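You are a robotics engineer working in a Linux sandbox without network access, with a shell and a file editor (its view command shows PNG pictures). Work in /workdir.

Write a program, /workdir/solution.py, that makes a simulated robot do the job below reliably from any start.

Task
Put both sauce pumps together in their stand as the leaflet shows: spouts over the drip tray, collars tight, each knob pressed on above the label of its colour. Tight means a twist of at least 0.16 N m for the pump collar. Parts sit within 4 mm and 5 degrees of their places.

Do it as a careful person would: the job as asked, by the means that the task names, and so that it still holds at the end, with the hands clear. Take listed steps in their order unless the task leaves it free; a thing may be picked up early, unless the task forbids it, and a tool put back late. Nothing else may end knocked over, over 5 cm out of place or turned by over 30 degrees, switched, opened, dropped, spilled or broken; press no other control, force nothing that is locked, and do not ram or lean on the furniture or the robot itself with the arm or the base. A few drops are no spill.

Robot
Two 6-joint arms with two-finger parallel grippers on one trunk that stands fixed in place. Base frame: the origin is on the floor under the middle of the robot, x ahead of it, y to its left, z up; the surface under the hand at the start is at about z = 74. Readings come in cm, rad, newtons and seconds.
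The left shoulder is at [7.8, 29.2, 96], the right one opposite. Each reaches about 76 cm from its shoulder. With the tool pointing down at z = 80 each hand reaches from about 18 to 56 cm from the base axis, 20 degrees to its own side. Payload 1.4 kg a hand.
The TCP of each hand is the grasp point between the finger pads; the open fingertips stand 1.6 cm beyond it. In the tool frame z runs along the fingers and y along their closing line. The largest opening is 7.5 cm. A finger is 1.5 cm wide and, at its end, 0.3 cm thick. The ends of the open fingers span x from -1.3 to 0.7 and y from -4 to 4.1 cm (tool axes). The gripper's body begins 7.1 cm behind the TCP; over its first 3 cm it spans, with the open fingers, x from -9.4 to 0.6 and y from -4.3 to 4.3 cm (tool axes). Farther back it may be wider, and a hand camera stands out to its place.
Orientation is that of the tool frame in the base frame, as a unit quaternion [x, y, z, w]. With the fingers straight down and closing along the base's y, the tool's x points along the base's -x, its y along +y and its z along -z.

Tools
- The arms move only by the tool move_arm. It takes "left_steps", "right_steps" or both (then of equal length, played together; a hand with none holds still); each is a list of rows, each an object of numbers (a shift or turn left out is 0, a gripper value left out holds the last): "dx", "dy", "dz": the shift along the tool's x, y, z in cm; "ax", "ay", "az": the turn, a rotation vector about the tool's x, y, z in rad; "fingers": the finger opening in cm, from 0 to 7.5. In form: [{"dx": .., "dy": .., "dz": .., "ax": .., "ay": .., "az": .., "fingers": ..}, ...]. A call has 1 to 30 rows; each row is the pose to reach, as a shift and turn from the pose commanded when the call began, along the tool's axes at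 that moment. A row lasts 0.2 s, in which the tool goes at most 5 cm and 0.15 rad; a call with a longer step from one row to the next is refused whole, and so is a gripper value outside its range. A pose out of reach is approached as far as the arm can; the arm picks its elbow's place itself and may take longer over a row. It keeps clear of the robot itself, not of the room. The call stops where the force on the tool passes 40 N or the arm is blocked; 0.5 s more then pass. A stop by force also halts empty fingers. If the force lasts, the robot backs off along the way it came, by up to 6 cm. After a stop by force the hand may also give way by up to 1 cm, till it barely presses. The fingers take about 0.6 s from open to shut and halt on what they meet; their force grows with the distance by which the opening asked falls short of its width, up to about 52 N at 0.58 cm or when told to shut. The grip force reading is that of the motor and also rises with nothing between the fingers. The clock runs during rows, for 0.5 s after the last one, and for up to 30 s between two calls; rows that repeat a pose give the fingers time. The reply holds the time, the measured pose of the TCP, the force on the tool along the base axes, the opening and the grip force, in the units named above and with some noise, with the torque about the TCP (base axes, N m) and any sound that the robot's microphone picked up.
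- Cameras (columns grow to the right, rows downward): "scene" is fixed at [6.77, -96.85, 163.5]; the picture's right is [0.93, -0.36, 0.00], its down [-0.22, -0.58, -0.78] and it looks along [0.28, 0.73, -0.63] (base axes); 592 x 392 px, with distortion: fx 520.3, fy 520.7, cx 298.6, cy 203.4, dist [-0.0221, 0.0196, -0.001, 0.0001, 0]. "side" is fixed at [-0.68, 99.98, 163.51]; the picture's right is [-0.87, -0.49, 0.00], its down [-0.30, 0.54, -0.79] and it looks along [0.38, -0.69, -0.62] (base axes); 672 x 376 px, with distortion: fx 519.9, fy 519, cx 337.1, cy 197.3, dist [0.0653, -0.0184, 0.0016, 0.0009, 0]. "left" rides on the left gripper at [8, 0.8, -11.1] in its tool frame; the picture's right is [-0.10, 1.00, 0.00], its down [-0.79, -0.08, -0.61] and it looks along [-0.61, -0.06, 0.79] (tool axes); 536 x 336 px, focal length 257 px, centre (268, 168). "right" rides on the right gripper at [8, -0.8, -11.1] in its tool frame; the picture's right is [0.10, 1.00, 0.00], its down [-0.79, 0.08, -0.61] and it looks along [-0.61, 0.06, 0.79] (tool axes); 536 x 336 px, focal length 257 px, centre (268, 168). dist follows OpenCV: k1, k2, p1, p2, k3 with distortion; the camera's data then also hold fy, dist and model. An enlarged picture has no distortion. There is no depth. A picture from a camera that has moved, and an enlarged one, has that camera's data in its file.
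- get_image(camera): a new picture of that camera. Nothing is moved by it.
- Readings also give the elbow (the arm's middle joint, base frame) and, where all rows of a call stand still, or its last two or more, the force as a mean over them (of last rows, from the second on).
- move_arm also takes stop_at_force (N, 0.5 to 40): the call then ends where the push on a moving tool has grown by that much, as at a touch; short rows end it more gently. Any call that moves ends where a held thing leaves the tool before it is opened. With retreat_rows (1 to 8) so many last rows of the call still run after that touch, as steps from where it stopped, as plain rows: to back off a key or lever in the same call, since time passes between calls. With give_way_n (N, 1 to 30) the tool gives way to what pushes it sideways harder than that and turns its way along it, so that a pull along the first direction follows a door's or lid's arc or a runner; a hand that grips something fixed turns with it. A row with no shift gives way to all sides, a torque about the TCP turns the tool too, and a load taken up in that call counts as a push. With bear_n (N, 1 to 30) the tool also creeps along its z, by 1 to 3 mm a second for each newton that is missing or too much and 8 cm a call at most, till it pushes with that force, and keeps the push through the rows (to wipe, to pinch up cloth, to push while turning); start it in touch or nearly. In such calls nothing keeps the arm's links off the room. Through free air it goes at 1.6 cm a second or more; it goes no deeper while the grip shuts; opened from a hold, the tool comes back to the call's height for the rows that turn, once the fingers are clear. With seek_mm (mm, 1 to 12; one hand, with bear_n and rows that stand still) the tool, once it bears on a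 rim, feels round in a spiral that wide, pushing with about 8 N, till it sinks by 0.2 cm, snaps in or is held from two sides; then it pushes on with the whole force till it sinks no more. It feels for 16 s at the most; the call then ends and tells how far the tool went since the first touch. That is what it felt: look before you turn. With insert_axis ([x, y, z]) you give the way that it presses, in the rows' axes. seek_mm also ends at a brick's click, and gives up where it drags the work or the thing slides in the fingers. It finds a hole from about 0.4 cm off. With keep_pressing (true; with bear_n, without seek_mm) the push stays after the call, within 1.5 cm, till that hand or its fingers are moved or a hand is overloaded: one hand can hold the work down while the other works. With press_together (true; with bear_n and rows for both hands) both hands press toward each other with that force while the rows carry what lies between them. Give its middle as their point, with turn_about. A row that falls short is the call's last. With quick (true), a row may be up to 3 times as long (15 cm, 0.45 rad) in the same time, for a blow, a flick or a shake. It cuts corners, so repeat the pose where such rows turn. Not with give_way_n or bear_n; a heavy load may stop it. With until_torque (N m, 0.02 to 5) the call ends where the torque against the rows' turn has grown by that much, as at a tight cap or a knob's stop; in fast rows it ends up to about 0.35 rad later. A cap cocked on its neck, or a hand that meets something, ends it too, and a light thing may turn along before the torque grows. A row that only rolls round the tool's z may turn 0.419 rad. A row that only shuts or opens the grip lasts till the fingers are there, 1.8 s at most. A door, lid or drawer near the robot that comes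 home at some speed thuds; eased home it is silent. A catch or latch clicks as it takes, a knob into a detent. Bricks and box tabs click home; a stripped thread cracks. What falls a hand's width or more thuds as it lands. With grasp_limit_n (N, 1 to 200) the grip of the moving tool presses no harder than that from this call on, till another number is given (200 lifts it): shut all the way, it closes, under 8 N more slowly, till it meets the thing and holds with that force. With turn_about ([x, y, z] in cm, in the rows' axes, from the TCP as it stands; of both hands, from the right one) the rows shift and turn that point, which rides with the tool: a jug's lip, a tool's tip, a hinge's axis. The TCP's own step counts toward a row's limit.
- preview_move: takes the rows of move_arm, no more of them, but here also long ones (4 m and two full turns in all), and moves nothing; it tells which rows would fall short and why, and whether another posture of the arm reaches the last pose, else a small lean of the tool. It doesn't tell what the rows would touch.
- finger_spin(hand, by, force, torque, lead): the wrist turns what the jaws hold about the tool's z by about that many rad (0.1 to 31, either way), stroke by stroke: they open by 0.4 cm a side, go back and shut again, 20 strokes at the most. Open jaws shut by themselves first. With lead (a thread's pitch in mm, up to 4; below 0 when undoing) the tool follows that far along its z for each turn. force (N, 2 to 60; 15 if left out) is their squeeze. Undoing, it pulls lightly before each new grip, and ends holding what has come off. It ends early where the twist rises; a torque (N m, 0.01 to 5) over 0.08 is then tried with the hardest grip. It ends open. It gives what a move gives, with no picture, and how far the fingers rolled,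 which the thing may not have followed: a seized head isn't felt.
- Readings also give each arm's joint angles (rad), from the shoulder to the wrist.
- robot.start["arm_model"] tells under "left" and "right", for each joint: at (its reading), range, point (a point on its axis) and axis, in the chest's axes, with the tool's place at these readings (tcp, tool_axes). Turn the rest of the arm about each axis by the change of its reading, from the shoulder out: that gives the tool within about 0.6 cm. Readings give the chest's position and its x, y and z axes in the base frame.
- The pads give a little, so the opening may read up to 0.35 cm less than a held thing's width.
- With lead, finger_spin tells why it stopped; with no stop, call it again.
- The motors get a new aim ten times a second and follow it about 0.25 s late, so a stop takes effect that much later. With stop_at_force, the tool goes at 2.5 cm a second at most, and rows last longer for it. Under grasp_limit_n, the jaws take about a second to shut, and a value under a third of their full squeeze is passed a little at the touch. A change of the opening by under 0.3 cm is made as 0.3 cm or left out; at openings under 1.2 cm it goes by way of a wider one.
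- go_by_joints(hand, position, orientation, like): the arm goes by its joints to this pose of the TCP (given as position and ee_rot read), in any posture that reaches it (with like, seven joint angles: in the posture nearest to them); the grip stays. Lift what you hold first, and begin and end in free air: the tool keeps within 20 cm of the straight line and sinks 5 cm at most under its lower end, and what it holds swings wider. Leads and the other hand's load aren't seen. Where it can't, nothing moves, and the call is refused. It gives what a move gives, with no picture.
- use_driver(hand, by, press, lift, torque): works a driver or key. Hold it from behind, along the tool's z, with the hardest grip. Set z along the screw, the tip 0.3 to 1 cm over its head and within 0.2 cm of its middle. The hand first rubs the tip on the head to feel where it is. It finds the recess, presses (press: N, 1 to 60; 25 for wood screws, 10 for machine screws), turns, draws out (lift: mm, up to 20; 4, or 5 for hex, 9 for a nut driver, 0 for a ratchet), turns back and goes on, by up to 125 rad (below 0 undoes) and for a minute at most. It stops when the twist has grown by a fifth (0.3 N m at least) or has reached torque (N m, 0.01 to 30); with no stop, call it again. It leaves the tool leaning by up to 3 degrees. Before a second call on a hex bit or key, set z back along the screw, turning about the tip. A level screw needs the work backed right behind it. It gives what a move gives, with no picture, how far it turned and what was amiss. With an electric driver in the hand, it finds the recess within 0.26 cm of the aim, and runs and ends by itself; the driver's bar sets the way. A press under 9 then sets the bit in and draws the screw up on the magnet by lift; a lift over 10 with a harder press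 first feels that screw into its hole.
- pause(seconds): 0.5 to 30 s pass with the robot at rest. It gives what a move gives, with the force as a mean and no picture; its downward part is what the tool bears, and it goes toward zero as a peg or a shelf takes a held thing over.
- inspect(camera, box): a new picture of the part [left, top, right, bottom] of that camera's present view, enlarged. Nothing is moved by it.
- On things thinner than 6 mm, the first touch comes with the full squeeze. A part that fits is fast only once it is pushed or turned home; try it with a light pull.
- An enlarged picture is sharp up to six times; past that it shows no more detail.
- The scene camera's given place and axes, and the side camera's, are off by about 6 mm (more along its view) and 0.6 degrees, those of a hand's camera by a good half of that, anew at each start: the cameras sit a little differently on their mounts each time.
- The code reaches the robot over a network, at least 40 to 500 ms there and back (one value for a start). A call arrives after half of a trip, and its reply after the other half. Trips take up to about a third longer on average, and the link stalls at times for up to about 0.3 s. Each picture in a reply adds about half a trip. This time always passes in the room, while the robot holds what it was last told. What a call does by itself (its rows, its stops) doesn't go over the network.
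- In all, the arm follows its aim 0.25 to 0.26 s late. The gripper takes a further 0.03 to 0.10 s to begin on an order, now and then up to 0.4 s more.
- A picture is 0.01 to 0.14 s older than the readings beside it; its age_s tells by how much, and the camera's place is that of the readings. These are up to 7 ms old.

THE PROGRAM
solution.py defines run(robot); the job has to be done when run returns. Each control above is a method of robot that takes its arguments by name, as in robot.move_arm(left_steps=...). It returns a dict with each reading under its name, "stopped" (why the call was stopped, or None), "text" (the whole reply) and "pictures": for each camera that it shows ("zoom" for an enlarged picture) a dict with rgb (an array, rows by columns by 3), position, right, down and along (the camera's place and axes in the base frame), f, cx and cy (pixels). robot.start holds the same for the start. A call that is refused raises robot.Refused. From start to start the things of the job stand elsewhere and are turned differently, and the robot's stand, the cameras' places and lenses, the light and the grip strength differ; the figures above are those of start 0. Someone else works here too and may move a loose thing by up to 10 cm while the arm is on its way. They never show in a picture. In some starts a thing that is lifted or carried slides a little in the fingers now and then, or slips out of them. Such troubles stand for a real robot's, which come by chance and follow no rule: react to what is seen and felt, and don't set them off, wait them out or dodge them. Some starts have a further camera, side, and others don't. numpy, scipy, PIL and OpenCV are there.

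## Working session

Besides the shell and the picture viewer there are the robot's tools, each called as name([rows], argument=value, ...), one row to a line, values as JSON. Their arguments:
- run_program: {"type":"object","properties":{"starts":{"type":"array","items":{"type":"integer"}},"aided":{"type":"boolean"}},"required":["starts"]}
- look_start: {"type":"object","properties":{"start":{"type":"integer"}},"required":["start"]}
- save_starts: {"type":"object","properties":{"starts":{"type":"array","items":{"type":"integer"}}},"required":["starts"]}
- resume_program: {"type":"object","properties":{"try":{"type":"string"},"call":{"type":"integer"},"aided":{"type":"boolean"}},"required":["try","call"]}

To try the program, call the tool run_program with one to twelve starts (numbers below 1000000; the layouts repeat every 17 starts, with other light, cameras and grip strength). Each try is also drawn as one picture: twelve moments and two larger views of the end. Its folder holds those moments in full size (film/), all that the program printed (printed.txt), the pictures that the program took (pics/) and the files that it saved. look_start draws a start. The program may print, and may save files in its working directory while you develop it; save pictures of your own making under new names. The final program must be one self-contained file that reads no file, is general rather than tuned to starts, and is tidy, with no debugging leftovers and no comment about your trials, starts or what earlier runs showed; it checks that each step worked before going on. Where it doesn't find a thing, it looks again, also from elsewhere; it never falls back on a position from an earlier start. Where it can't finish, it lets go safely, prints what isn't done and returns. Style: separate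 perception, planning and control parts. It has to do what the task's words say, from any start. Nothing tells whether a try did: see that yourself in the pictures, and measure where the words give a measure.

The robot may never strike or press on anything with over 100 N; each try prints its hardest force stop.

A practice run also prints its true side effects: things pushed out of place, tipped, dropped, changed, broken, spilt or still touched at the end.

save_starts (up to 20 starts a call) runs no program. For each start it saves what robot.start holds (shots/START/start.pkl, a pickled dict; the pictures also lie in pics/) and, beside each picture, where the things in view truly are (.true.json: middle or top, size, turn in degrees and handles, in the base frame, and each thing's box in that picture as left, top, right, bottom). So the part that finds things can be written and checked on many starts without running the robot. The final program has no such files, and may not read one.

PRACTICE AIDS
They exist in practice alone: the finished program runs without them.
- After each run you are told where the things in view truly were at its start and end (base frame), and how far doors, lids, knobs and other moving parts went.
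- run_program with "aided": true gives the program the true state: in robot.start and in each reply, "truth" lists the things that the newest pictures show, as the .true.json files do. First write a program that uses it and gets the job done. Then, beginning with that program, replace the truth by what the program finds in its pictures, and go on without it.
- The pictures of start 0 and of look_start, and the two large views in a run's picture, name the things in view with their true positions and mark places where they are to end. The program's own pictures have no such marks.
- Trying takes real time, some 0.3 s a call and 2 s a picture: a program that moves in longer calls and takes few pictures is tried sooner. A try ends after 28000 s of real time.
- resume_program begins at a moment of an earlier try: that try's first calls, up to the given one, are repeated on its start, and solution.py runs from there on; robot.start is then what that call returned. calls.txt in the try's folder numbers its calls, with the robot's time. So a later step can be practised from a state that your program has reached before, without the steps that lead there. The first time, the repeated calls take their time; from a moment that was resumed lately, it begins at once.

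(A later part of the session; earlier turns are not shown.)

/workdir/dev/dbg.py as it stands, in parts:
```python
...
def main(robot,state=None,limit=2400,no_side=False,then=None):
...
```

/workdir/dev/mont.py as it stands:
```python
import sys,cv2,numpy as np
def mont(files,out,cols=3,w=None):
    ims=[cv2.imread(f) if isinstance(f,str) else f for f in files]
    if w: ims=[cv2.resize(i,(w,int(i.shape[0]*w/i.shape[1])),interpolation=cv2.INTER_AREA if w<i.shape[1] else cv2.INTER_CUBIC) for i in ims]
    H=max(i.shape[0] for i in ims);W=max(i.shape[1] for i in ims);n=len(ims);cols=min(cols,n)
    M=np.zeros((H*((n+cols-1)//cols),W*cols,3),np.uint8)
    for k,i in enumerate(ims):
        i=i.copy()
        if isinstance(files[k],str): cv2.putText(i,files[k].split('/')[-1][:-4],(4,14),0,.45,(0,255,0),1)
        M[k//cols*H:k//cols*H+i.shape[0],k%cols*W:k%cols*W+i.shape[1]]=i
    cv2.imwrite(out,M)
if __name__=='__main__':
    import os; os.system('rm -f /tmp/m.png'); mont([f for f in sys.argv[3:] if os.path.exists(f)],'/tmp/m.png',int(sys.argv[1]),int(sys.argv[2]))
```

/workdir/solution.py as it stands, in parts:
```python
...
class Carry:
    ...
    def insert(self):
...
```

View /workdir/runs/058_start176/film.png

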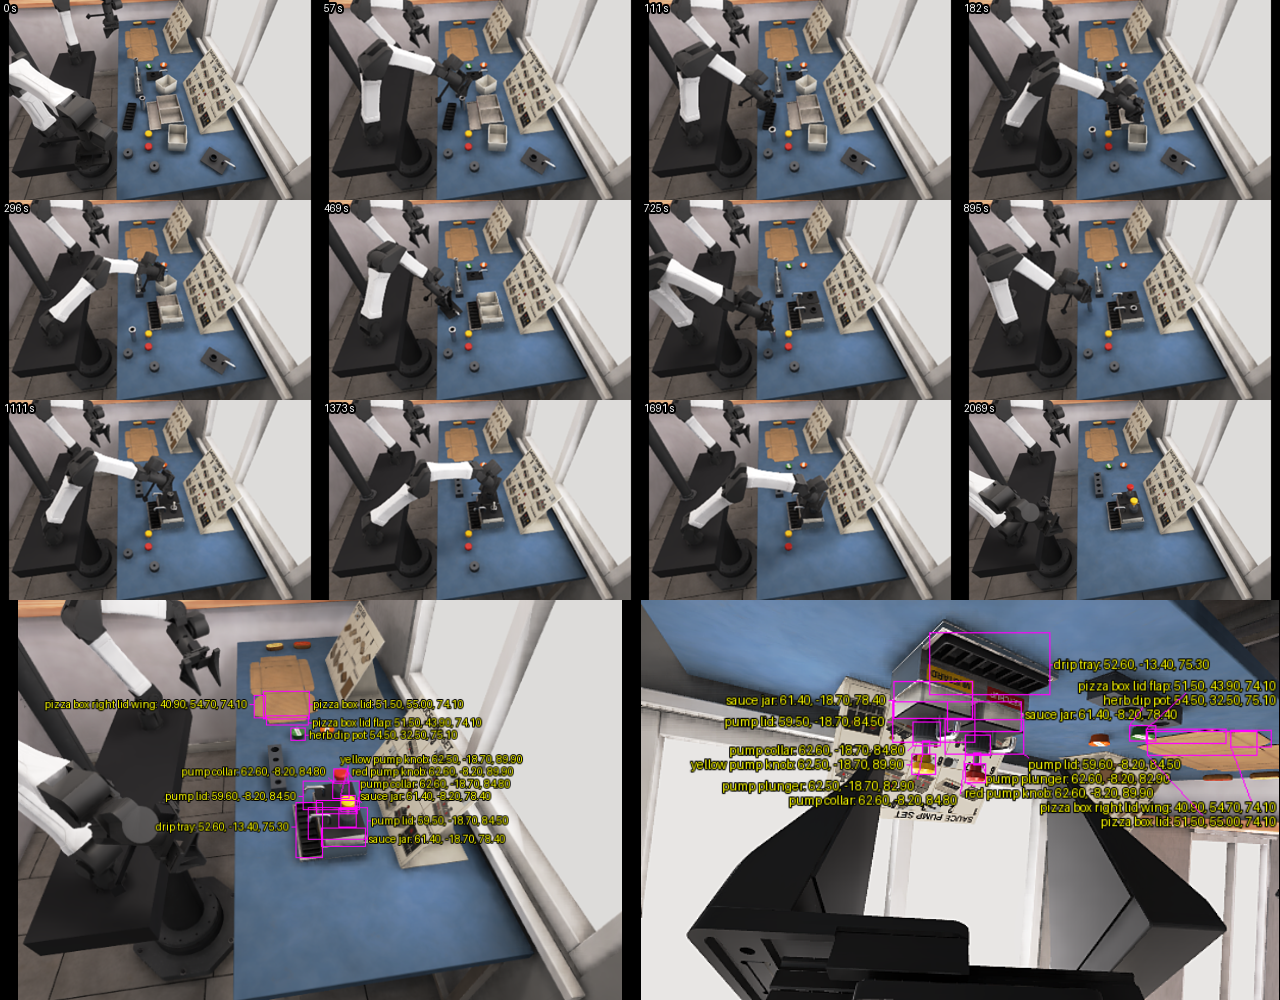

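run_program(starts=[186,187,188,189,190,191,192,193,194,195,196,197])

```text
start 186: the program ran to its end; ended at 1642 s after 897 calls; force stops 0; side effects: none; picture: runs/059_start186/film.png
truly, at the start (base frame, cm): sauce jar middle [52.1, 19.0, 78.0], turned 62.0 degrees; pump lid middle [60.7, 34.3, 76.8], turned -110.0 degrees; pump barrel middle [31.5, 34.0, 79.0], turned -109.0 degrees; pump plunger middle [40.5, 31.2, 81.1], turned -90.0 degrees; sauce jar middle [62.8, -13.8, 78.0], turned -85.0 degrees; pump lid middle [67.7, -29.5, 76.8], turned 31.0 degrees; pump barrel middle [30.6, 19.2, 79.0], turned 113.0 degrees; pump plunger middle [40.5, 20.2, 81.1], turned -90.0 degrees; drip tray middle [36.0, 5.5, 74.9], turned -68.0 degrees; pump collar middle [33.7, -18.2, 75.4], turned -45.0 degrees; red pump knob middle [52.6, -23.8, 75.5], turned -118.0 degrees; pump collar middle [42.4, -32.4, 75.4], turned -44.0 degrees; yellow pump knob middle [33.6, -31.6, 75.5], turned 16.0 degrees; herb dip pot middle [49.5, 47.5, 75.1], turned -80.0 degrees
truly, at the end (base frame, cm): sauce jar middle [56.4, 6.8, 78.4], turned 88.0 degrees; pump lid middle [54.6, 6.8, 84.5], turned -90.0 degrees; pump barrel middle [57.7, 6.8, 80.6], turned 159.0 degrees; pump plunger middle [57.7, 6.8, 82.9], turned -114.0 degrees; sauce jar middle [56.5, -3.8, 78.4], turned -92.0 degrees; pump lid middle [54.5, -3.8, 84.5], turned -90.0 degrees; pump barrel middle [57.5, -3.8, 80.6], turned 78.0 degrees; pump plunger middle [57.5, -3.8, 82.9], turned -106.0 degrees; drip tray middle [47.5, 1.6, 75.3], turned -90.0 degrees; pump collar middle [57.7, 6.8, 84.8], turned -1.0 degrees; red pump knob middle [57.7, 6.8, 89.9], turned -88.0 degrees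; pump collar middle [57.6, -3.8, 84.8], turned -16.0 degrees; yellow pump knob middle [57.5, -3.8, 89.9], turned 105.0 degrees; herb dip pot middle [49.5, 47.5, 75.1], turned -80.0 degrees; pizza box lid flap middle [46.5, 58.9, 74.1], turned to 0.0 degrees (shut 90.0, open 0.0); chilli dip pot middle [60.5, 47.5, 75.1], turned -105.0 degrees
truly, parts that move: pizza box lid flap turns from 90 (shut) to 0 (open) degrees: 0 at the start, 0 to 0 on the way, 0 at the end
Both pumps are put together.

start 187: the program ran to its end; ended at 1827 s after 888 calls; force stops 0; side effects: none; picture: runs/059_start187/film.png
truly, at the start (base frame, cm): sauce jar middle [51.1, 17.2, 78.0], turned -96.0 degrees; pump lid middle [58.8, 34.0, 76.8], turned -5.0 degrees; pump barrel middle [38.3, 44.0, 79.0], turned -165.0 degrees; pump plunger middle [40.5, 31.2, 81.1], turned -90.0 degrees; sauce jar middle [50.1, -18.0, 78.0], turned -85.0 degrees; pump lid middle [69.8, -31.9, 76.8], turned 120.0 degrees; pump barrel middle [33.7, 26.4, 79.0], turned -94.0 degrees; pump plunger middle [40.5, 20.2, 81.1], turned -90.0 degrees; drip tray middle [35.2, 4.0, 74.9], turned -96.0 degrees; pump collar middle [39.3, -21.9, 75.4], turned 99.0 degrees; red pump knob middle [40.6, -28.7, 75.5], turned -77.0 degrees; pump collar middle [34.8, -14.4, 75.4], turned 107.0 degrees; yellow pump knob middle [32.8, -31.2, 75.5], turned -146.0 degrees; herb dip pot middle [49.5, 47.5, 75.1], turned -80.0 degrees; pizza box lid flap middle [46.5, 58.9, 74.1], turned to 0.0 degrees (shut 90.0, open 0.0); pizza box right lid wing middle [35.9, 69.7, 74.1], turned to 0.0 degrees (shut 90.0, open 0.0)
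truly, at the end (base frame, cm): sauce jar middle [56.5, 6.8, 78.4], turned -92.0 degrees; pump lid middle [54.6, 6.7, 84.5], turned -90.0 degrees; pump barrel middle [57.7, 6.8, 80.6], turned 143.0 degrees; pump plunger middle [57.7, 6.8, 82.9], turned -110.0 degrees; sauce jar middle [56.5, -3.8, 78.4], turned -92.0 degrees; pump lid middle [54.6, -3.8, 84.5], turned -90.0 degrees; pump barrel middle [57.6, -3.8, 80.6], turned -167.0 degrees; pump plunger middle [57.7, -3.8, 82.9], turned -111.0 degrees; drip tray middle [47.6, 1.6, 75.3], turned -90.0 degrees; pump collar middle [57.6, -3.8, 84.8], turned 159.0 degrees; red pump knob middle [57.7, 6.8, 89.9], turned -7.0 degrees; pump collar middle [57.7, 6.7, 84.8], turned 147.0 degrees; yellow pump knob middle [57.7, -3.8, 89.9], turned -48.0 degrees; herb dip pot middle [49.5, 47.5, 75.1], turned -80.0 degrees; pizza box lid flap middle [46.5, 58.9, 74.1], turned to 0.0 degrees (shut 90.0, open 0.0); chilli dip pot middle [60.5, 47.5, 75.1], turned -105.0 degrees
truly, parts that move: pizza box lid flap turns from 90 (shut) to 0 (open) degrees: 0 at the start, 0 to 0 on the way, 0 at the end; pizza box right lid wing turns from 90 (shut) to 0 (open) degrees: 0 at the start, 0 to 0 on the way, 0 at the end
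Both pumps are put together.

start 188: the program ran to its end; ended at 1776 s after 990 calls; force stops 0; side effects: none; picture: runs/059_start188/film.png
truly, at the start (base frame, cm): sauce jar middle [56.3, 25.2, 78.0], turned -85.0 degrees; pump lid middle [62.9, 39.1, 76.8], turned -109.0 degrees; pump barrel middle [47.3, 39.7, 79.0], turned 33.0 degrees; pump plunger middle [40.5, 36.2, 81.1], turned -90.0 degrees; sauce jar middle [60.5, -11.0, 78.0], turned 83.0 degrees; pump lid middle [56.7, -29.0, 76.8], turned 41.0 degrees; pump barrel middle [46.7, 2.1, 79.4], turned -30.0 degrees; pump plunger middle [40.5, 25.2, 81.1], turned -90.0 degrees; drip tray middle [37.7, 2.4, 74.9], turned -89.0 degrees; pump collar middle [30.5, 13.0, 75.4], turned 169.0 degrees; red pump knob middle [48.8, -16.0, 75.5], turned 156.0 degrees; pump collar middle [35.7, -21.5, 75.4], turned -90.0 degrees; yellow pump knob middle [42.3, -11.4, 75.5], turned -21.0 degrees; herb dip pot middle [49.5, 52.5, 75.1], turned -80.0 degrees
truly, at the end (base frame, cm): sauce jar middle [56.3, 12.0, 78.4], turned -90.0 degrees; pump lid middle [54.5, 11.8, 84.5], turned -90.0 degrees; pump barrel middle [57.5, 11.8, 80.6], turned 65.0 degrees; pump plunger middle [57.6, 11.8, 82.9], turned -120.0 degrees; sauce jar middle [56.4, 1.2, 78.4], turned 88.0 degrees; pump lid middle [54.5, 1.3, 84.5], turned -90.0 degrees; pump barrel middle [57.5, 1.3, 80.6], turned -55.0 degrees; pump plunger middle [57.5, 1.3, 82.9], turned -111.0 degrees; drip tray middle [47.4, 6.6, 75.3], turned -90.0 degrees; pump collar middle [57.6, 11.8, 84.8], turned -130.0 degrees; red pump knob middle [57.6, 11.8, 89.9], turned -175.0 degrees; pump collar middle [57.6, 1.3, 84.8], turned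 -131.0 degrees; yellow pump knob middle [57.5, 1.3, 89.9], turned -1.0 degrees; herb dip pot middle [49.5, 52.5, 75.1], turned -80.0 degrees; pizza box lid flap middle [46.5, 63.9, 74.1], turned to 0.0 degrees (shut 90.0, open 0.0); chilli dip pot middle [60.5, 52.5, 75.1], turned -105.0 degrees
truly, parts that move: pizza box lid flap turns from 90 (shut) to 0 (open) degrees: 0 at the start, 0 to 0 on the way, 0 at the end
Both pumps are put together.

start 189: the program ran to its end; ended at 1784 s after 861 calls; force stops 0; side effects: none; picture: runs/059_start189/film.png
truly, at the start (base frame, cm): sauce jar middle [47.0, 26.0, 78.0], turned -82.0 degrees; pump lid middle [49.3, 38.3, 76.8], turned -86.0 degrees; pump barrel middle [27.8, 24.7, 79.0], turned 152.0 degrees; pump plunger middle [35.5, 36.2, 81.1], turned -90.0 degrees; sauce jar middle [54.6, -14.5, 78.0], turned 92.0 degrees; pump lid middle [54.4, -26.3, 76.8], turned -86.0 degrees; pump barrel middle [59.2, 14.9, 79.0], turned -55.0 degrees; pump plunger middle [35.5, 25.2, 81.1], turned -90.0 degrees; drip tray middle [29.2, 7.3, 74.9], turned 91.0 degrees; pump collar middle [41.9, -8.5, 75.4], turned 173.0 degrees; red pump knob middle [31.5, -22.2, 75.5], turned 101.0 degrees; pump collar middle [26.9, -12.8, 75.4], turned 34.0 degrees; yellow pump knob middle [39.7, -24.1, 75.5], turned -123.0 degrees
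truly, at the end (base frame, cm): sauce jar middle [51.5, 11.8, 78.4], turned -92.0 degrees; pump lid middle [49.6, 11.7, 84.5], turned -90.0 degrees; pump barrel middle [52.7, 11.7, 80.6], turned 103.0 degrees; pump plunger middle [52.7, 11.6, 82.9], turned -121.0 degrees; sauce jar middle [51.5, 1.2, 78.4], turned 88.0 degrees; pump lid middle [49.6, 1.3, 84.5], turned -90.0 degrees; pump barrel middle [52.7, 1.3, 80.6], turned -77.0 degrees; pump plunger middle [52.7, 1.3, 82.9], turned -142.0 degrees; drip tray middle [42.3, 6.5, 75.3], turned 90.0 degrees; pump collar middle [52.7, 11.7, 84.8], turned -167.0 degrees; red pump knob middle [52.7, 11.6, 89.9], turned 141.0 degrees; pump collar middle [52.6, 1.3, 84.8], turned 64.0 degrees; yellow pump knob middle [52.7, 1.3, 89.9], turned -103.0 degrees; herb dip pot middle [44.5, 52.5, 75.1], turned -80.0 degrees; pizza box lid flap middle [41.5, 63.9, 74.1], turned to 0.0 degrees (shut 90.0, open 0.0); chilli dip pot middle [55.5, 52.5, 75.1], turned -105.0 degrees
truly, parts that move: pizza box lid flap turns from 90 (shut) to 0 (open) degrees: 0 at the start, 0 to 0 on the way, 0 at the end
Both pumps are put together.

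start 190: the program ran to its end; ended at 1716 s after 839 calls; force stops 0; side effects: none; picture: runs/059_start190/film.png
truly, at the start (base frame, cm): sauce jar middle [52.1, 19.7, 78.0], turned 19.0 degrees; pump lid middle [63.0, 34.9, 76.8], turned -79.0 degrees; pump barrel middle [26.5, 27.2, 79.0], turned 37.0 degrees; pump plunger middle [35.5, 31.2, 81.1], turned -90.0 degrees; sauce jar middle [57.4, -17.5, 78.0], turned -67.0 degrees; pump lid middle [51.8, -32.5, 76.8], turned -110.0 degrees; pump barrel middle [53.2, -0.9, 79.4], turned 124.0 degrees; pump plunger middle [35.5, 20.2, 81.1], turned -90.0 degrees; drip tray middle [35.6, -13.3, 74.9], turned 103.0 degrees; pump collar middle [44.9, -19.6, 75.4], turned -168.0 degrees; red pump knob middle [38.8, -28.4, 75.5], turned 175.0 degrees; pump collar middle [25.1, -16.3, 75.4], turned 123.0 degrees; yellow pump knob middle [29.0, -34.7, 75.5], turned -84.0 degrees; herb dip pot middle [44.5, 47.5, 75.1], turned -80.0 degrees
truly, at the end (base frame, cm): sauce jar middle [51.5, 6.8, 78.4], turned -92.0 degrees; pump lid middle [49.6, 6.9, 84.5], turned -90.0 degrees; pump barrel middle [52.6, 6.9, 80.6], turned -30.0 degrees; pump plunger middle [52.7, 6.9, 82.9], turned -117.0 degrees; sauce jar middle [51.5, -3.8, 78.4], turned -92.0 degrees; pump lid middle [49.5, -3.8, 84.5], turned -90.0 degrees; pump barrel middle [52.5, -3.7, 80.6], turned 132.0 degrees; pump plunger middle [52.6, -3.7, 82.9], turned -136.0 degrees; drip tray middle [42.6, 1.6, 75.3], turned 90.0 degrees; pump collar middle [52.6, -3.8, 84.8], turned -164.0 degrees; red pump knob middle [52.7, 6.9, 89.9], turned -105.0 degrees; pump collar middle [52.7, 6.9, 84.8], turned 164.0 degrees; yellow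 pump knob middle [52.6, -3.7, 89.9], turned -119.0 degrees; herb dip pot middle [44.5, 47.5, 75.1], turned -80.0 degrees; pizza box lid flap middle [41.5, 58.9, 74.1], turned to 0.0 degrees (shut 90.0, open 0.0); chilli dip pot middle [55.5, 47.5, 75.1], turned -105.0 degrees
truly, parts that move: pizza box lid flap turns from 90 (shut) to 0 (open) degrees: 0 at the start, 0 to 0 on the way, 0 at the end
Both pumps are put together.

start 191: the program ran to its end; ended at 3223 s after 1596 calls; force stops 0; side effects: none; picture: runs/059_start191/film.png
truly, at the start (base frame, cm): sauce jar middle [65.5, 18.2, 78.0], turned -6.0 degrees; pump lid middle [63.8, 33.2, 76.8], turned -81.0 degrees; pump barrel middle [44.8, 51.2, 79.0], turned -70.0 degrees; pump plunger middle [45.5, 31.2, 81.1], turned -90.0 degrees; sauce jar middle [61.1, -15.4, 78.0], turned 97.0 degrees; pump lid middle [75.8, -24.8, 76.8], turned -17.0 degrees; pump barrel middle [37.4, 21.6, 79.0], turned -131.0 degrees; pump plunger middle [45.5, 20.2, 81.1], turned -90.0 degrees; drip tray middle [43.0, 0.5, 74.9], turned 96.0 degrees; pump collar middle [36.9, -18.2, 75.4], turned 72.0 degrees; red pump knob middle [55.7, -25.5, 75.5], turned -54.0 degrees; pump collar middle [47.8, -25.3, 75.4], turned -8.0 degrees; yellow pump knob middle [36.1, -25.5, 75.5], turned 85.0 degrees; pizza box right lid wing middle [40.9, 69.7, 74.1], turned to 0.0 degrees (shut 90.0, open 0.0); herb dip pot middle [54.5, 47.5, 75.1], turned -80.0 degrees; pizza box lid flap middle [51.5, 58.9, 74.1], turned to 0.0 degrees (shut 90.0, open 0.0)
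truly, at the end (base frame, cm): sauce jar middle [61.3, 6.9, 78.4], turned -91.0 degrees; pump lid middle [59.5, 6.8, 84.5], turned -90.0 degrees; pump barrel middle [62.5, 6.9, 80.6], turned -127.0 degrees; pump plunger middle [62.6, 6.8, 82.9], turned -111.0 degrees; sauce jar middle [61.6, -4.0, 78.4], turned 90.0 degrees; pump lid middle [59.8, -4.2, 84.5], turned -90.0 degrees; pump barrel middle [62.9, -4.2, 80.6], turned 180.0 degrees; pump plunger middle [63.0, -4.2, 82.9], turned -127.0 degrees; drip tray middle [52.5, 1.6, 75.3], turned 90.0 degrees; pump collar middle [62.5, 6.8, 84.8], turned 112.0 degrees; red pump knob middle [62.6, 6.8, 89.9], turned 5.0 degrees; pump collar middle [62.9, -4.2, 84.8], turned -6.0 degrees; yellow pump knob middle [63.0, -4.2, 89.9], turned 47.0 degrees; herb dip pot middle [54.5, 47.5, 75.1], turned -80.0 degrees; pizza box lid flap middle [51.5, 58.9, 74.1], turned to 0.0 degrees (shut 90.0, open 0.0)
truly, parts that move: pizza box right lid wing turns from 90 (shut) to 0 (open) degrees: 0 at the start, 0 to 0 on the way, 0 at the end; pizza box lid flap turns from 90 (shut) to 0 (open) degrees: 0 at the start, 0 to 0 on the way, 0 at the end
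Setback: stopped in row 6 (left hand): the held thing left the tool; the commanded pose is now the measured one.
Setback: stopped in row 6 (left hand): the held thing left the tool; the commanded pose is now the measured one.
Setback: stopped in row 6 (left hand): the held thing left the tool; the commanded pose is now the measured one.
Setback: the collar does not go in.
Both pumps are put together.

start 192: the program ran to its end; ended at 1525 s after 860 calls; force stops 0; side effects: none; picture: runs/059_start192/film.png
truly, at the start (base frame, cm): sauce jar middle [62.3, 16.5, 78.0], turned 85.0 degrees; pump lid middle [54.0, 33.1, 76.8], turned -32.0 degrees; pump barrel middle [32.1, 27.3, 79.0], turned 165.0 degrees; pump plunger middle [40.5, 31.2, 81.1], turned -90.0 degrees; sauce jar middle [54.1, -19.2, 78.0], turned -94.0 degrees; pump lid middle [62.1, -32.3, 76.8], turned -91.0 degrees; pump barrel middle [34.0, 33.0, 79.0], turned 175.0 degrees; pump plunger middle [40.5, 20.2, 81.1], turned -90.0 degrees; drip tray middle [40.7, -11.5, 74.9], turned -75.0 degrees; pump collar middle [44.5, -30.6, 75.4], turned 33.0 degrees; red pump knob middle [31.9, -31.1, 75.5], turned -86.0 degrees; pump collar middle [31.3, -16.5, 75.4], turned -6.0 degrees; yellow pump knob middle [33.1, 7.6, 75.5], turned 88.0 degrees; herb dip pot middle [49.5, 47.5, 75.1], turned -80.0 degrees
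truly, at the end (base frame, cm): sauce jar middle [56.4, 6.8, 78.4], turned 88.0 degrees; pump lid middle [54.5, 6.8, 84.5], turned -90.0 degrees; pump barrel middle [57.7, -3.7, 80.6], turned 98.0 degrees; pump plunger middle [57.6, 6.9, 82.9], turned -100.0 degrees; sauce jar middle [56.5, -3.8, 78.4], turned -92.0 degrees; pump lid middle [54.6, -3.7, 84.5], turned -90.0 degrees; pump barrel middle [57.6, 6.9, 80.6], turned -167.0 degrees; pump plunger middle [57.6, -3.7, 82.9], turned -118.0 degrees; drip tray middle [47.6, 1.6, 75.3], turned -90.0 degrees; pump collar middle [57.7, -3.7, 84.8], turned 33.0 degrees; red pump knob middle [57.6, 6.9, 89.9], turned -107.0 degrees; pump collar middle [57.6, 6.8, 84.8], turned 33.0 degrees; yellow pump knob middle [57.6, -3.7, 89.9], turned 59.0 degrees; herb dip pot middle [49.5, 47.5, 75.1], turned -80.0 degrees; pizza box lid flap middle [46.5, 58.9, 74.1], turned to 0.0 degrees (shut 90.0, open 0.0); chilli dip pot middle [60.5, 47.5, 75.1], turned -105.0 degrees
truly, parts that move: pizza box lid flap turns from 90 (shut) to 0 (open) degrees: 0 at the start, 0 to 0 on the way, 0 at the end
Both pumps are put together.

start 193: the program ran to its end; ended at 1948 s after 976 calls; force stops 0; side effects: none; picture: runs/059_start193/film.png
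truly, at the start (base frame, cm): sauce jar middle [63.0, 6.9, 78.0], turned -59.0 degrees; pump lid middle [59.4, 22.0, 76.8], turned 89.0 degrees; pump barrel middle [46.9, -7.7, 79.0], turned 0.0 degrees; pump plunger middle [45.5, 16.2, 81.1], turned -90.0 degrees; sauce jar middle [62.1, -32.7, 78.0], turned -12.0 degrees; pump lid middle [79.6, -46.9, 76.8], turned 44.0 degrees; pump barrel middle [45.5, 31.2, 79.0], turned -56.0 degrees; pump plunger middle [45.5, 5.2, 81.1], turned -90.0 degrees; drip tray middle [38.8, -12.1, 74.9], turned -102.0 degrees; pump collar middle [49.0, -44.7, 75.4], turned -27.0 degrees; red pump knob middle [47.4, -34.3, 75.5], turned 99.0 degrees; pump collar middle [37.2, -36.2, 75.4], turned 68.0 degrees; yellow pump knob middle [48.1, -26.8, 75.5], turned 162.0 degrees; pizza box right lid wing middle [40.9, 54.7, 74.1], turned to 0.0 degrees (shut 90.0, open 0.0); pizza box lid flap middle [51.5, 43.9, 74.1], turned to 0.0 degrees (shut 90.0, open 0.0); pizza box right back ear middle [40.0, 66.6, 74.1], turned to 0.0 degrees (shut 90.0, open 0.0)
truly, at the end (base frame, cm): sauce jar middle [61.4, -8.2, 78.4], turned -92.0 degrees; pump lid middle [59.5, -8.2, 84.5], turned -90.0 degrees; pump barrel middle [62.6, -18.8, 80.6], turned -22.0 degrees; pump plunger middle [62.6, -8.1, 82.9], turned -120.0 degrees; sauce jar middle [61.5, -18.8, 78.4], turned 88.0 degrees; pump lid middle [59.6, -18.8, 84.5], turned -90.0 degrees; pump barrel middle [62.5, -8.1, 80.6], turned -113.0 degrees; pump plunger middle [62.7, -18.8, 82.9], turned -113.0 degrees; drip tray middle [52.5, -13.5, 75.3], turned -90.0 degrees; pump collar middle [62.7, -18.8, 84.8], turned 8.0 degrees; red pump knob middle [62.6, -8.1, 89.9], turned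 128.0 degrees; pump collar middle [62.6, -8.2, 84.8], turned 149.0 degrees; yellow pump knob middle [62.7, -18.8, 89.9], turned 145.0 degrees; pizza box right lid wing middle [40.9, 54.7, 74.1], turned to 0.0 degrees (shut 90.0, open 0.0); herb dip pot middle [54.5, 32.5, 75.1], turned -80.0 degrees; pizza box lid flap middle [51.5, 43.9, 74.1], turned to 0.0 degrees (shut 90.0, open 0.0)
truly, parts that move: pizza box right lid wing turns from 90 (shut) to 0 (open) degrees: 0 at the start, 0 to 0 on the way, 0 at the end; pizza box lid flap turns from 90 (shut) to 0 (open) degrees: 0 at the start, 0 to 0 on the way, 0 at the end; pizza box right back ear turns from 90 (shut) to 0 (open) degrees: 0 at the start, 0 to 0 on the way, 0 at the end
Both pumps are put together.

start 194: the program ran to its end; ended at 2175 s after 1074 calls; force stops 0; side effects: none; picture: runs/059_start194/film.png
truly, at the start (base frame, cm): sauce jar middle [61.5, 20.7, 78.0], turned 69.0 degrees; pump lid middle [70.9, 36.5, 76.8], turned 87.0 degrees; pump barrel middle [52.1, 37.3, 79.0], turned -26.0 degrees; pump plunger middle [45.5, 31.2, 81.1], turned -90.0 degrees; sauce jar middle [59.6, -17.1, 78.0], turned 164.0 degrees; pump lid middle [59.8, -32.4, 76.8], turned -105.0 degrees; pump barrel middle [52.7, 30.7, 79.0], turned 172.0 degrees; pump plunger middle [45.5, 20.2, 81.1], turned -90.0 degrees; drip tray middle [39.7, 3.5, 74.9], turned -82.0 degrees; pump collar middle [49.0, -19.9, 75.4], turned -129.0 degrees; red pump knob middle [38.6, -36.3, 75.5], turned -161.0 degrees; pump collar middle [37.9, -17.8, 75.4], turned 7.0 degrees; yellow pump knob middle [45.4, -28.6, 75.5], turned -73.0 degrees; pizza box right lid wing middle [40.9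, 69.7, 74.1], turned to 0.0 degrees (shut 90.0, open 0.0); herb dip pot middle [54.5, 47.5, 75.1], turned -80.0 degrees; pizza box lid flap middle [51.5, 58.9, 74.1], turned to 0.0 degrees (shut 90.0, open 0.0)
truly, at the end (base frame, cm): sauce jar middle [61.5, 6.8, 78.4], turned 88.0 degrees; pump lid middle [59.7, 6.8, 84.5], turned -90.0 degrees; pump barrel middle [62.7, 6.9, 80.6], turned -23.0 degrees; pump plunger middle [62.8, 6.9, 82.9], turned -111.0 degrees; sauce jar middle [61.5, -3.7, 78.4], turned 89.0 degrees; pump lid middle [59.5, -3.7, 84.5], turned -90.0 degrees; pump barrel middle [62.6, -3.7, 80.6], turned -126.0 degrees; pump plunger middle [62.5, -3.7, 82.9], turned -119.0 degrees; drip tray middle [52.4, 1.5, 75.3], turned -90.0 degrees; pump collar middle [62.6, -3.7, 84.8], turned -119.0 degrees; red pump knob middle [62.8, 6.9, 89.9], turned -94.0 degrees; pump collar middle [62.8, 6.8, 84.8], turned 46.0 degrees; yellow pump knob middle [62.5, -3.7, 89.9], turned -43.0 degrees; herb dip pot middle [54.5, 47.5, 75.1], turned -80.0 degrees; pizza box lid flap middle [51.5, 58.9, 74.1], turned to 0.0 degrees (shut 90.0, open 0.0)
truly, parts that move: pizza box right lid wing turns from 90 (shut) to 0 (open) degrees: 0 at the start, 0 to 0 on the way, 0 at the end; pizza box lid flap turns from 90 (shut) to 0 (open) degrees: 0 at the start, 0 to 0 on the way, 0 at the end
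Both pumps are put together.

start 195: the program ran to its end; ended at 1949 s after 921 calls; force stops 0; side effects: none; picture: runs/059_start195/film.png
truly, at the start (base frame, cm): sauce jar middle [55.2, 19.0, 78.0], turned 162.0 degrees; pump lid middle [55.9, 33.8, 76.8], turned -85.0 degrees; pump barrel middle [40.6, 48.2, 79.0], turned 7.0 degrees; pump plunger middle [40.5, 31.2, 81.1], turned -90.0 degrees; sauce jar middle [60.1, -16.7, 78.0], turned 40.0 degrees; pump lid middle [55.3, -31.3, 76.8], turned -87.0 degrees; pump barrel middle [31.1, 21.8, 79.0], turned 127.0 degrees; pump plunger middle [40.5, 20.2, 81.1], turned -90.0 degrees; drip tray middle [35.0, -12.3, 74.9], turned -91.0 degrees; pump collar middle [47.1, -14.0, 75.4], turned 54.0 degrees; red pump knob middle [40.5, -35.2, 75.5], turned 90.0 degrees; pump collar middle [33.4, -36.2, 75.4], turned 9.0 degrees; yellow pump knob middle [43.1, -21.9, 75.5], turned 91.0 degrees; herb dip pot middle [49.5, 47.5, 75.1], turned -80.0 degrees
truly, at the end (base frame, cm): sauce jar middle [56.5, 6.8, 78.4], turned 88.0 degrees; pump lid middle [54.7, 6.7, 84.5], turned -90.0 degrees; pump barrel middle [57.8, 6.7, 80.6], turned -51.0 degrees; pump plunger middle [57.8, 6.7, 82.9], turned -106.0 degrees; sauce jar middle [56.5, -3.8, 78.4], turned 88.0 degrees; pump lid middle [54.7, -3.7, 84.5], turned -91.0 degrees; pump barrel middle [57.8, -3.8, 80.6], turned 86.0 degrees; pump plunger middle [57.7, -3.8, 82.9], turned -105.0 degrees; drip tray middle [47.7, 1.6, 75.3], turned -90.0 degrees; pump collar middle [57.8, 6.7, 84.8], turned 75.0 degrees; red pump knob middle [57.8, 6.7, 89.9], turned 180.0 degrees; pump collar middle [57.8, -3.8, 84.8], turned -12.0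 degrees; yellow pump knob middle [57.7, -3.8, 89.9], turned 110.0 degrees; herb dip pot middle [49.5, 47.5, 75.1], turned -80.0 degrees; pizza box lid flap middle [46.5, 58.9, 74.1], turned to 0.0 degrees (shut 90.0, open 0.0); chilli dip pot middle [60.5, 47.5, 75.1], turned -105.0 degrees
truly, parts that move: pizza box lid flap turns from 90 (shut) to 0 (open) degrees: 0 at the start, 0 to 0 on the way, 0 at the end; pizza box right lid wing turns from 90 (shut) to 0 (open) degrees: 0 at the start, 0 to 0 on the way, 0 at the end
Both pumps are put together.

start 196: the program ran to its end; ended at 1655 s after 908 calls; force stops 0; side effects: none; picture: runs/059_start196/film.png
truly, at the start (base frame, cm): sauce jar middle [51.8, 19.5, 78.0], turned 86.0 degrees; pump lid middle [54.4, 35.3, 76.8], turned -72.0 degrees; pump barrel middle [32.0, 47.0, 79.0], turned 94.0 degrees; pump plunger middle [40.5, 31.2, 81.1], turned -90.0 degrees; sauce jar middle [58.4, -16.5, 78.0], turned -93.0 degrees; pump lid middle [62.8, -29.8, 76.8], turned -90.0 degrees; pump barrel middle [75.3, 34.2, 79.0], turned 15.0 degrees; pump plunger middle [40.5, 20.2, 81.1], turned -90.0 degrees; drip tray middle [35.8, 3.4, 74.9], turned 86.0 degrees; pump collar middle [44.6, -17.0, 75.4], turned 81.0 degrees; red pump knob middle [39.9, -24.0, 75.5], turned -111.0 degrees; pump collar middle [47.2, -29.1, 75.4], turned -55.0 degrees; yellow pump knob middle [33.8, -11.6, 75.5], turned 170.0 degrees; pizza box right lid wing middle [35.9, 69.7, 74.1], turned to 0.0 degrees (shut 90.0, open 0.0); pizza box lid flap middle [46.5, 58.9, 74.1], turned to 0.0 degrees (shut 90.0, open 0.0); herb dip pot middle [49.5, 47.5, 75.1], turned -80.0 degrees
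truly, at the end (base frame, cm): sauce jar middle [56.4, 6.8, 78.4], turned 89.0 degrees; pump lid middle [54.5, 6.7, 84.5], turned -90.0 degrees; pump barrel middle [57.5, 6.7, 80.6], turned 3.0 degrees; pump plunger middle [57.5, 6.7, 82.9], turned -113.0 degrees; sauce jar middle [56.4, -3.8, 78.4], turned -92.0 degrees; pump lid middle [54.5, -3.8, 84.5], turned -90.0 degrees; pump barrel middle [57.5, -3.8, 80.6], turned 1.0 degrees; pump plunger middle [57.6, -3.8, 82.9], turned -126.0 degrees; drip tray middle [47.4, 1.6, 75.3], turned 90.0 degrees; pump collar middle [57.5, 6.7, 84.8], turned 112.0 degrees; red pump knob middle [57.5, 6.7, 89.9], turned -121.0 degrees; pump collar middle [57.6, -3.8, 84.8], turned -16.0 degrees; yellow pump knob middle [57.6, -3.8, 89.9], turned 119.0 degrees; herb dip pot middle [49.5, 47.5, 75.1], turned -80.0 degrees; pizza box lid flap middle [46.5, 58.9, 74.1], turned to 0.0 degrees (shut 90.0, open 0.0); chilli dip pot middle [60.5, 47.5, 75.1], turned -105.0 degrees
truly, parts that move: pizza box right lid wing turns from 90 (shut) to 0 (open) degrees: 0 at the start, 0 to 0 on the way, 0 at the end; pizza box lid flap turns from 90 (shut) to 0 (open) degrees: 0 at the start, 0 to 0 on the way, 0 at the end
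Both pumps are put together.

start 197: the program ran to its end; ended at 1970 s after 1068 calls; force stops 0; side effects: none; picture: runs/059_start197/film.png
truly, at the start (base frame, cm): sauce jar middle [56.2, 23.2, 78.0], turned 171.0 degrees; pump lid middle [79.3, 39.1, 76.8], turned 80.0 degrees; pump barrel middle [38.5, 20.8, 79.0], turned 112.0 degrees; pump plunger middle [45.5, 36.2, 81.1], turned -90.0 degrees; sauce jar middle [63.3, -11.3, 78.0], turned -179.0 degrees; pump lid middle [69.4, -30.6, 76.8], turned 32.0 degrees; pump barrel middle [38.7, 48.9, 79.0], turned 119.0 degrees; pump plunger middle [45.5, 25.2, 81.1], turned -90.0 degrees; drip tray middle [41.4, 5.2, 74.9], turned -86.0 degrees; pump collar middle [48.6, -9.8, 75.4], turned 59.0 degrees; red pump knob middle [35.7, -9.1, 75.5], turned 157.0 degrees; pump collar middle [46.6, -18.8, 75.4], turned 103.0 degrees; yellow pump knob middle [36.9, -20.0, 75.5], turned -6.0 degrees; herb dip pot middle [54.5, 52.5, 75.1], turned -80.0 degrees
truly, at the end (base frame, cm): sauce jar middle [61.5, 11.7, 78.4], turned 89.0 degrees; pump lid middle [59.6, 11.8, 84.5], turned -90.0 degrees; pump barrel middle [62.7, 1.2, 80.6], turned 86.0 degrees; pump plunger middle [62.7, 11.8, 82.9], turned -120.0 degrees; sauce jar middle [61.5, 1.2, 78.4], turned -92.0 degrees; pump lid middle [59.6, 1.2, 84.5], turned -90.0 degrees; pump barrel middle [62.7, 11.8, 80.6], turned 75.0 degrees; pump plunger middle [62.6, 1.2, 82.9], turned -108.0 degrees; drip tray middle [52.6, 6.5, 75.3], turned -90.0 degrees; pump collar middle [62.6, 11.8, 84.8], turned 108.0 degrees; red pump knob middle [62.7, 11.8, 89.9], turned -173.0 degrees; pump collar middle [62.7, 1.2, 84.8], turned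 143.0 degrees; yellow pump knob middle [62.6, 1.2, 89.9], turned -56.0 degrees; herb dip pot middle [54.5, 52.5, 75.1], turned -80.0 degrees
truly, parts that move: pizza box lid flap turns from 90 (shut) to 0 (open) degrees: 0 at the start, 0 to 0 on the way, 0 at the end; pizza box right lid wing turns from 90 (shut) to 0 (open) degrees: 0 at the start, 0 to 0 on the way, 0 at the end
Both pumps are put together.
```

View /workdir/runs/059_start191/film.png

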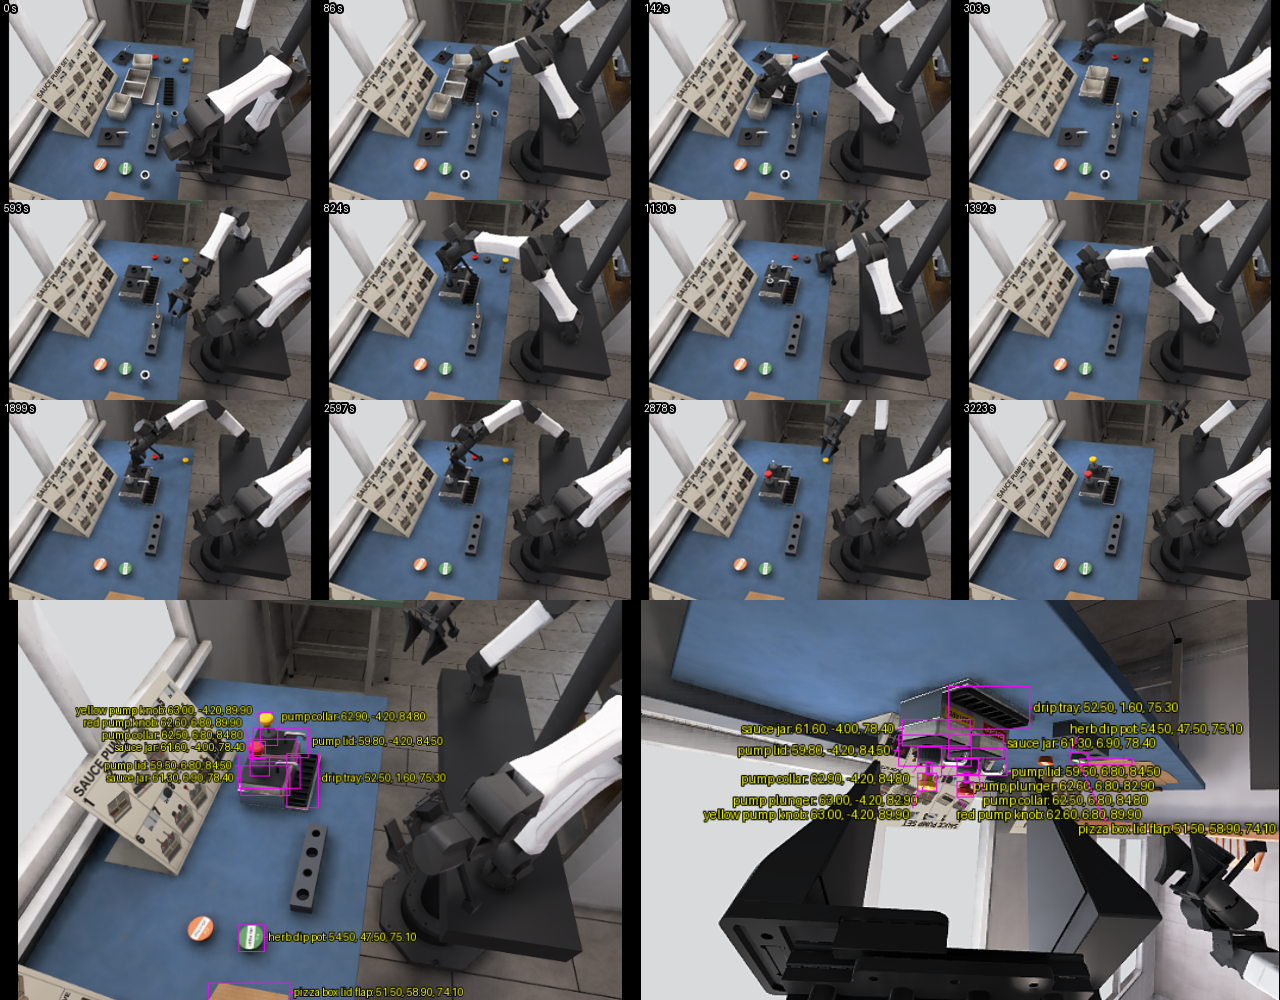

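```bash
cd /workdir && python3 - <<'EOF'
import re
L=[l.split() for l in open('runs/059_start191/calls.txt')]
print(len(L), L[0], L[-1])
s=''.join('m' if l[3]=='move_arm' else 'i' if l[3]=='inspect' else 'G' for l in L if len(l)>3 and l[0].isdigit())
for k in range(0,len(s),100): print(k+1,s[k:k+100])
EOF
cat dev/callpics.py | head -30; ls runs/059_start191/pics | wc -l; ls runs/059_start191/pics | tail -3
```

```text
1596 ['1', '0.3', 's', 'inspect'] ['1596', '3223.0', 's', 'move_arm']
1 iimmiiiiiiiiiiiiiiiiiiimimimimimimimimimiiiiiimmimmmiiiimiiiimmmmmmmmmmiiiimiiiiiimmmimmmmiiiimiiiim
101 mmmmmmmmmmmmmiiiimmiiiiiimmimmmiiiimiiiimmmmmmmmmmmmiiiimiiiiiimmmmmmmmmiiiiiiiiiiiiimiiiiiimmimmmmm
201 iiiimiiiimmmmmmmmmmmiiiimmiiiiiimmmmimmmmmmmmmiiiiiiiiiiiiimiiiiiimmmmimmmmmmmiiiimiiiimmmmmmmiiiimm
301 iiiiiimmmmimmmmiiiimiiiimmmmmmmmmmmmiiiimmiiiiiimmmimmmmmmmiiiiiiiiiiiiiiiiiiiiiiimiiiiiimmmimmmmmmm
401 iiiiiiiiiiiiiiiiiiiiiiimiiiiiimmimmmmmiiiimiiiimmmmmmmmmmmmmmmmmiiiimmiiiiiimmmmimmmmmmmiiiimiiiimmm
501 mmmmmmiiiimmmmmmmmmmmmmmmmmiiiimmiiiiiimmmimmmmmmmiiiimiiiimmmmmmmmmmmmmmiiiimiiiiiimmmimmmmiiiimiii
601 immmmmmmmmmmmmmmmmiiiimiiiimmmmmmmmimmmmmmimmmmmmimmmmmmimmmmmmiiiiimmmmmmimmmmmmimmmmmmmimmmmmmimmm
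701 mmmiiiiimmmmmmimmmmmmimmmmmmimmmmmmmiiiimmmiiiimmmmmiiiimmmiiiimmmmmiiiimiiiimmiiiimmmmiiiimmmmmiiii
801 miiiimmiiiiiimmmmimmmmmmmiiiimiiiimmmmmmmmmmmmmmmmiiiimmmmmmmmmiiiimmmmmmmmmiiiimmmmmmmmmiiiimmmmmmm
901 mmiiiimmmmmmmmmiiiimmmmmmmmmiiiimmmmmmmmmmmmmmmmmmmiiiiiiiiiiiiiiiimiiiiiimmmmimmmmmmmiiiimiiiimmmmm
1001 mmmmmmmmmmmmmmiiiimiiiimmmmmmmmmmmimmmmmmmmimmmmmmmmimmmmmmmmimmmmmmmmiiiiimmmmmmmmimmmmmmmmimmmmmmm
1101 mimmmmmmmmimmmmmmmmiiiiimmmmmmmmimmmmmmmmimmmmmmmmimmmmmmmmimmmmmmmmiiiiimmmmmmmmimmmmmmmmimmmmmmmmi
1201 mmmmmmmmmmmmmiiiimmmmmmmmimmmmmmmmmmmmiiiimmmmiiiimmmmmiiiimiiiimmmmmiiiimmmmiiiimmmmmiiiimiiiimmmmm
1301 iiiimiiiimiiiiiimmmmimmmmmmmiiiimmmmmmiiiimmiiiiiimmmimmmmiiiimiiiimmmmmmmmmiiiimmmmmiiiimmiiiiiimmm
1401 mimmmmmmmiiiimiiiimmmmmmmmmmiiiimmmmmmmmmmiiiimiiiimiiiimmmiiiimmmmmiiiimiiiimmiiiimiiiimmiiiimmmiii
1501 immmmmiiiimiiiimiiiimiiiimmmmmmmiiiimmmmmiiiimiiiimmmmmiiiimmmmiiiimmmmmiiiimiiiimmmmmiiiimiiiim
import sys,glob,subprocess
d=sys.argv[1]; calls=[int(l.split()[0]) for l in open(d+'/calls.txt') if 'inspect' in l]
files=sorted(glob.glob(d+'/pics/*_zoom.png'),key=lambda p:int(p.split('/')[-1].split('_')[0])); m=dict(zip(calls,files))
want=[c for a in sys.argv[4:] for c in (range(int(a.split('-')[0]),int(a.split('-')[-1])+1)) if c in m]
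print(len(calls),len(files),want); subprocess.run(['python3','/workdir/dev/mont.py',sys.argv[2],sys.argv[3]]+[m[c] for c in want])
1394
996_zoom.png
997_zoom.json
997_zoom.png
```

```bash
cd /workdir && cat > dev/stub_all.py <<'EOF'
import sys; sys.path.insert(0,'/workdir/dev')
from dbg import *
def run(robot):
    main(robot)
EOF
cp dev/stub_all.py solution.py; python3 dev/callpics.py runs/059_start191 4 1500 1521-1524 1532-1535 1541-1544 1552-1555 1561-1564; sed -n '/^def best_sweep/,/^def straight_path/p' src/h_planning.py
```

```text
693 693 [1522, 1523, 1524, 1533, 1534, 1535, 1542, 1543, 1544, 1564]
def best_sweep(world, collar, home):
    """The hand, its pitch and the headings between which it can best turn the collar, down to the position home."""
    station, best = Station("collar", flat_pose(*home), Relief(world, [collar]), 3), (-math.inf, None)
    hold = HOLDS["collar"][0]
    for hand in world.hands.values():
        for pitch in PITCHES:
            costs = sorted((wrap(g.heading), c) for g, c in zip(grasps_for("collar", hold, pitch), station.options(hand, hold, pitch)))
            first = None
            for heading, cost in costs:
                first = None if cost > 5 else heading if first is None else first
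                if first is not None and heading > first + 0.3:
                    low = max(first, heading - 1.6)
                    merit = heading - low - 0.5 * pitch - 0.1 * abs(heading + low)
                    above = shifted(station.T @ Grasp(hold, (heading + low) / 2, pitch).tool, 7 * UP)
                    if merit > best[0] and ease(hand, hand.rough_joints(above)) > 0.04:
                        best = merit, (hand, pitch, heading, low)
    return best[1]


# ---------------------------------------------------------------- planning: paths


def joint_line(a, b, step=0.05):
    return [a + s * (b - a) for s in np.linspace(0, 1, 2 + int(np.abs(b - a).max() / step))[1:]]


def straight_path(hand, start, end, step=1.0):
```

View /tmp/m.png

```text
read_image /tmp/m.png failed: ret.returncode=1, ret.stderr=b'convert: the picture is 6000x2985 pixels; each side may be at most 4096\n'
```

run_program(starts=[191], aided=true)

```text
start 191: the program ran to its end; ended at 2311 s after 1128 calls; force stops 0; side effects: none; picture: runs/060_start191/film.png
truly, at the start (base frame, cm): sauce jar middle [65.5, 18.2, 78.0], turned -6.0 degrees; pump lid middle [63.8, 33.2, 76.8], turned -81.0 degrees; pump barrel middle [44.8, 51.2, 79.0], turned -70.0 degrees; pump plunger middle [45.5, 31.2, 81.1], turned -90.0 degrees; sauce jar middle [61.1, -15.4, 78.0], turned 97.0 degrees; pump lid middle [75.8, -24.8, 76.8], turned -17.0 degrees; pump barrel middle [37.4, 21.6, 79.0], turned -131.0 degrees; pump plunger middle [45.5, 20.2, 81.1], turned -90.0 degrees; drip tray middle [43.0, 0.5, 74.9], turned 96.0 degrees; pump collar middle [36.9, -18.2, 75.4], turned 72.0 degrees; red pump knob middle [55.7, -25.5, 75.5], turned -54.0 degrees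; pump collar middle [47.8, -25.3, 75.4], turned -8.0 degrees; yellow pump knob middle [36.1, -25.5, 75.5], turned 85.0 degrees; pizza box right lid wing middle [40.9, 69.7, 74.1], turned to 0.0 degrees (shut 90.0, open 0.0); herb dip pot middle [54.5, 47.5, 75.1], turned -80.0 degrees; pizza box lid flap middle [51.5, 58.9, 74.1], turned to 0.0 degrees (shut 90.0, open 0.0)
truly, at the end (base frame, cm): sauce jar middle [61.4, 6.8, 78.4], turned -91.0 degrees; pump lid middle [59.5, 6.8, 84.5], turned -90.0 degrees; pump barrel middle [62.5, 6.8, 80.6], turned -123.0 degrees; pump plunger middle [62.6, 6.8, 82.9], turned -109.0 degrees; sauce jar middle [61.5, -3.8, 78.4], turned 88.0 degrees; pump lid middle [59.7, -3.7, 84.5], turned -90.0 degrees; pump barrel middle [62.8, -3.8, 80.6], turned -179.0 degrees; pump plunger middle [62.8, -3.8, 82.9], turned -114.0 degrees; drip tray middle [52.6, 1.4, 75.3], turned 90.0 degrees; pump collar middle [62.6, 6.8, 84.8], turned 112.0 degrees; red pump knob middle [62.6, 6.8, 89.9], turned 6.0 degrees; pump collar middle [62.8, -3.8, 84.8], turned -6.0 degrees; yellow pump knob middle [62.8, -3.8, 89.9], turned 46.0 degrees; herb dip pot middle [54.5, 47.5, 75.1], turned -80.0 degrees; pizza box lid flap middle [51.5, 58.9, 74.1], turned to 0.0 degrees (shut 90.0, open 0.0)
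truly, parts that move: pizza box right lid wing turns from 90 (shut) to 0 (open) degrees: 0 at the start, 0 to 0 on the way, 0 at the end; pizza box lid flap turns from 90 (shut) to 0 (open) degrees: 0 at the start, 0 to 0 on the way, 0 at the end
Setback: stopped in row 6 (left hand): the held thing left the tool; the commanded pose is now the measured one.
324 TROUBLE stopped in row 6 (left hand): the held thing left the tool; the commanded pose is now the measured one 
DONE 1128 1358 108
```

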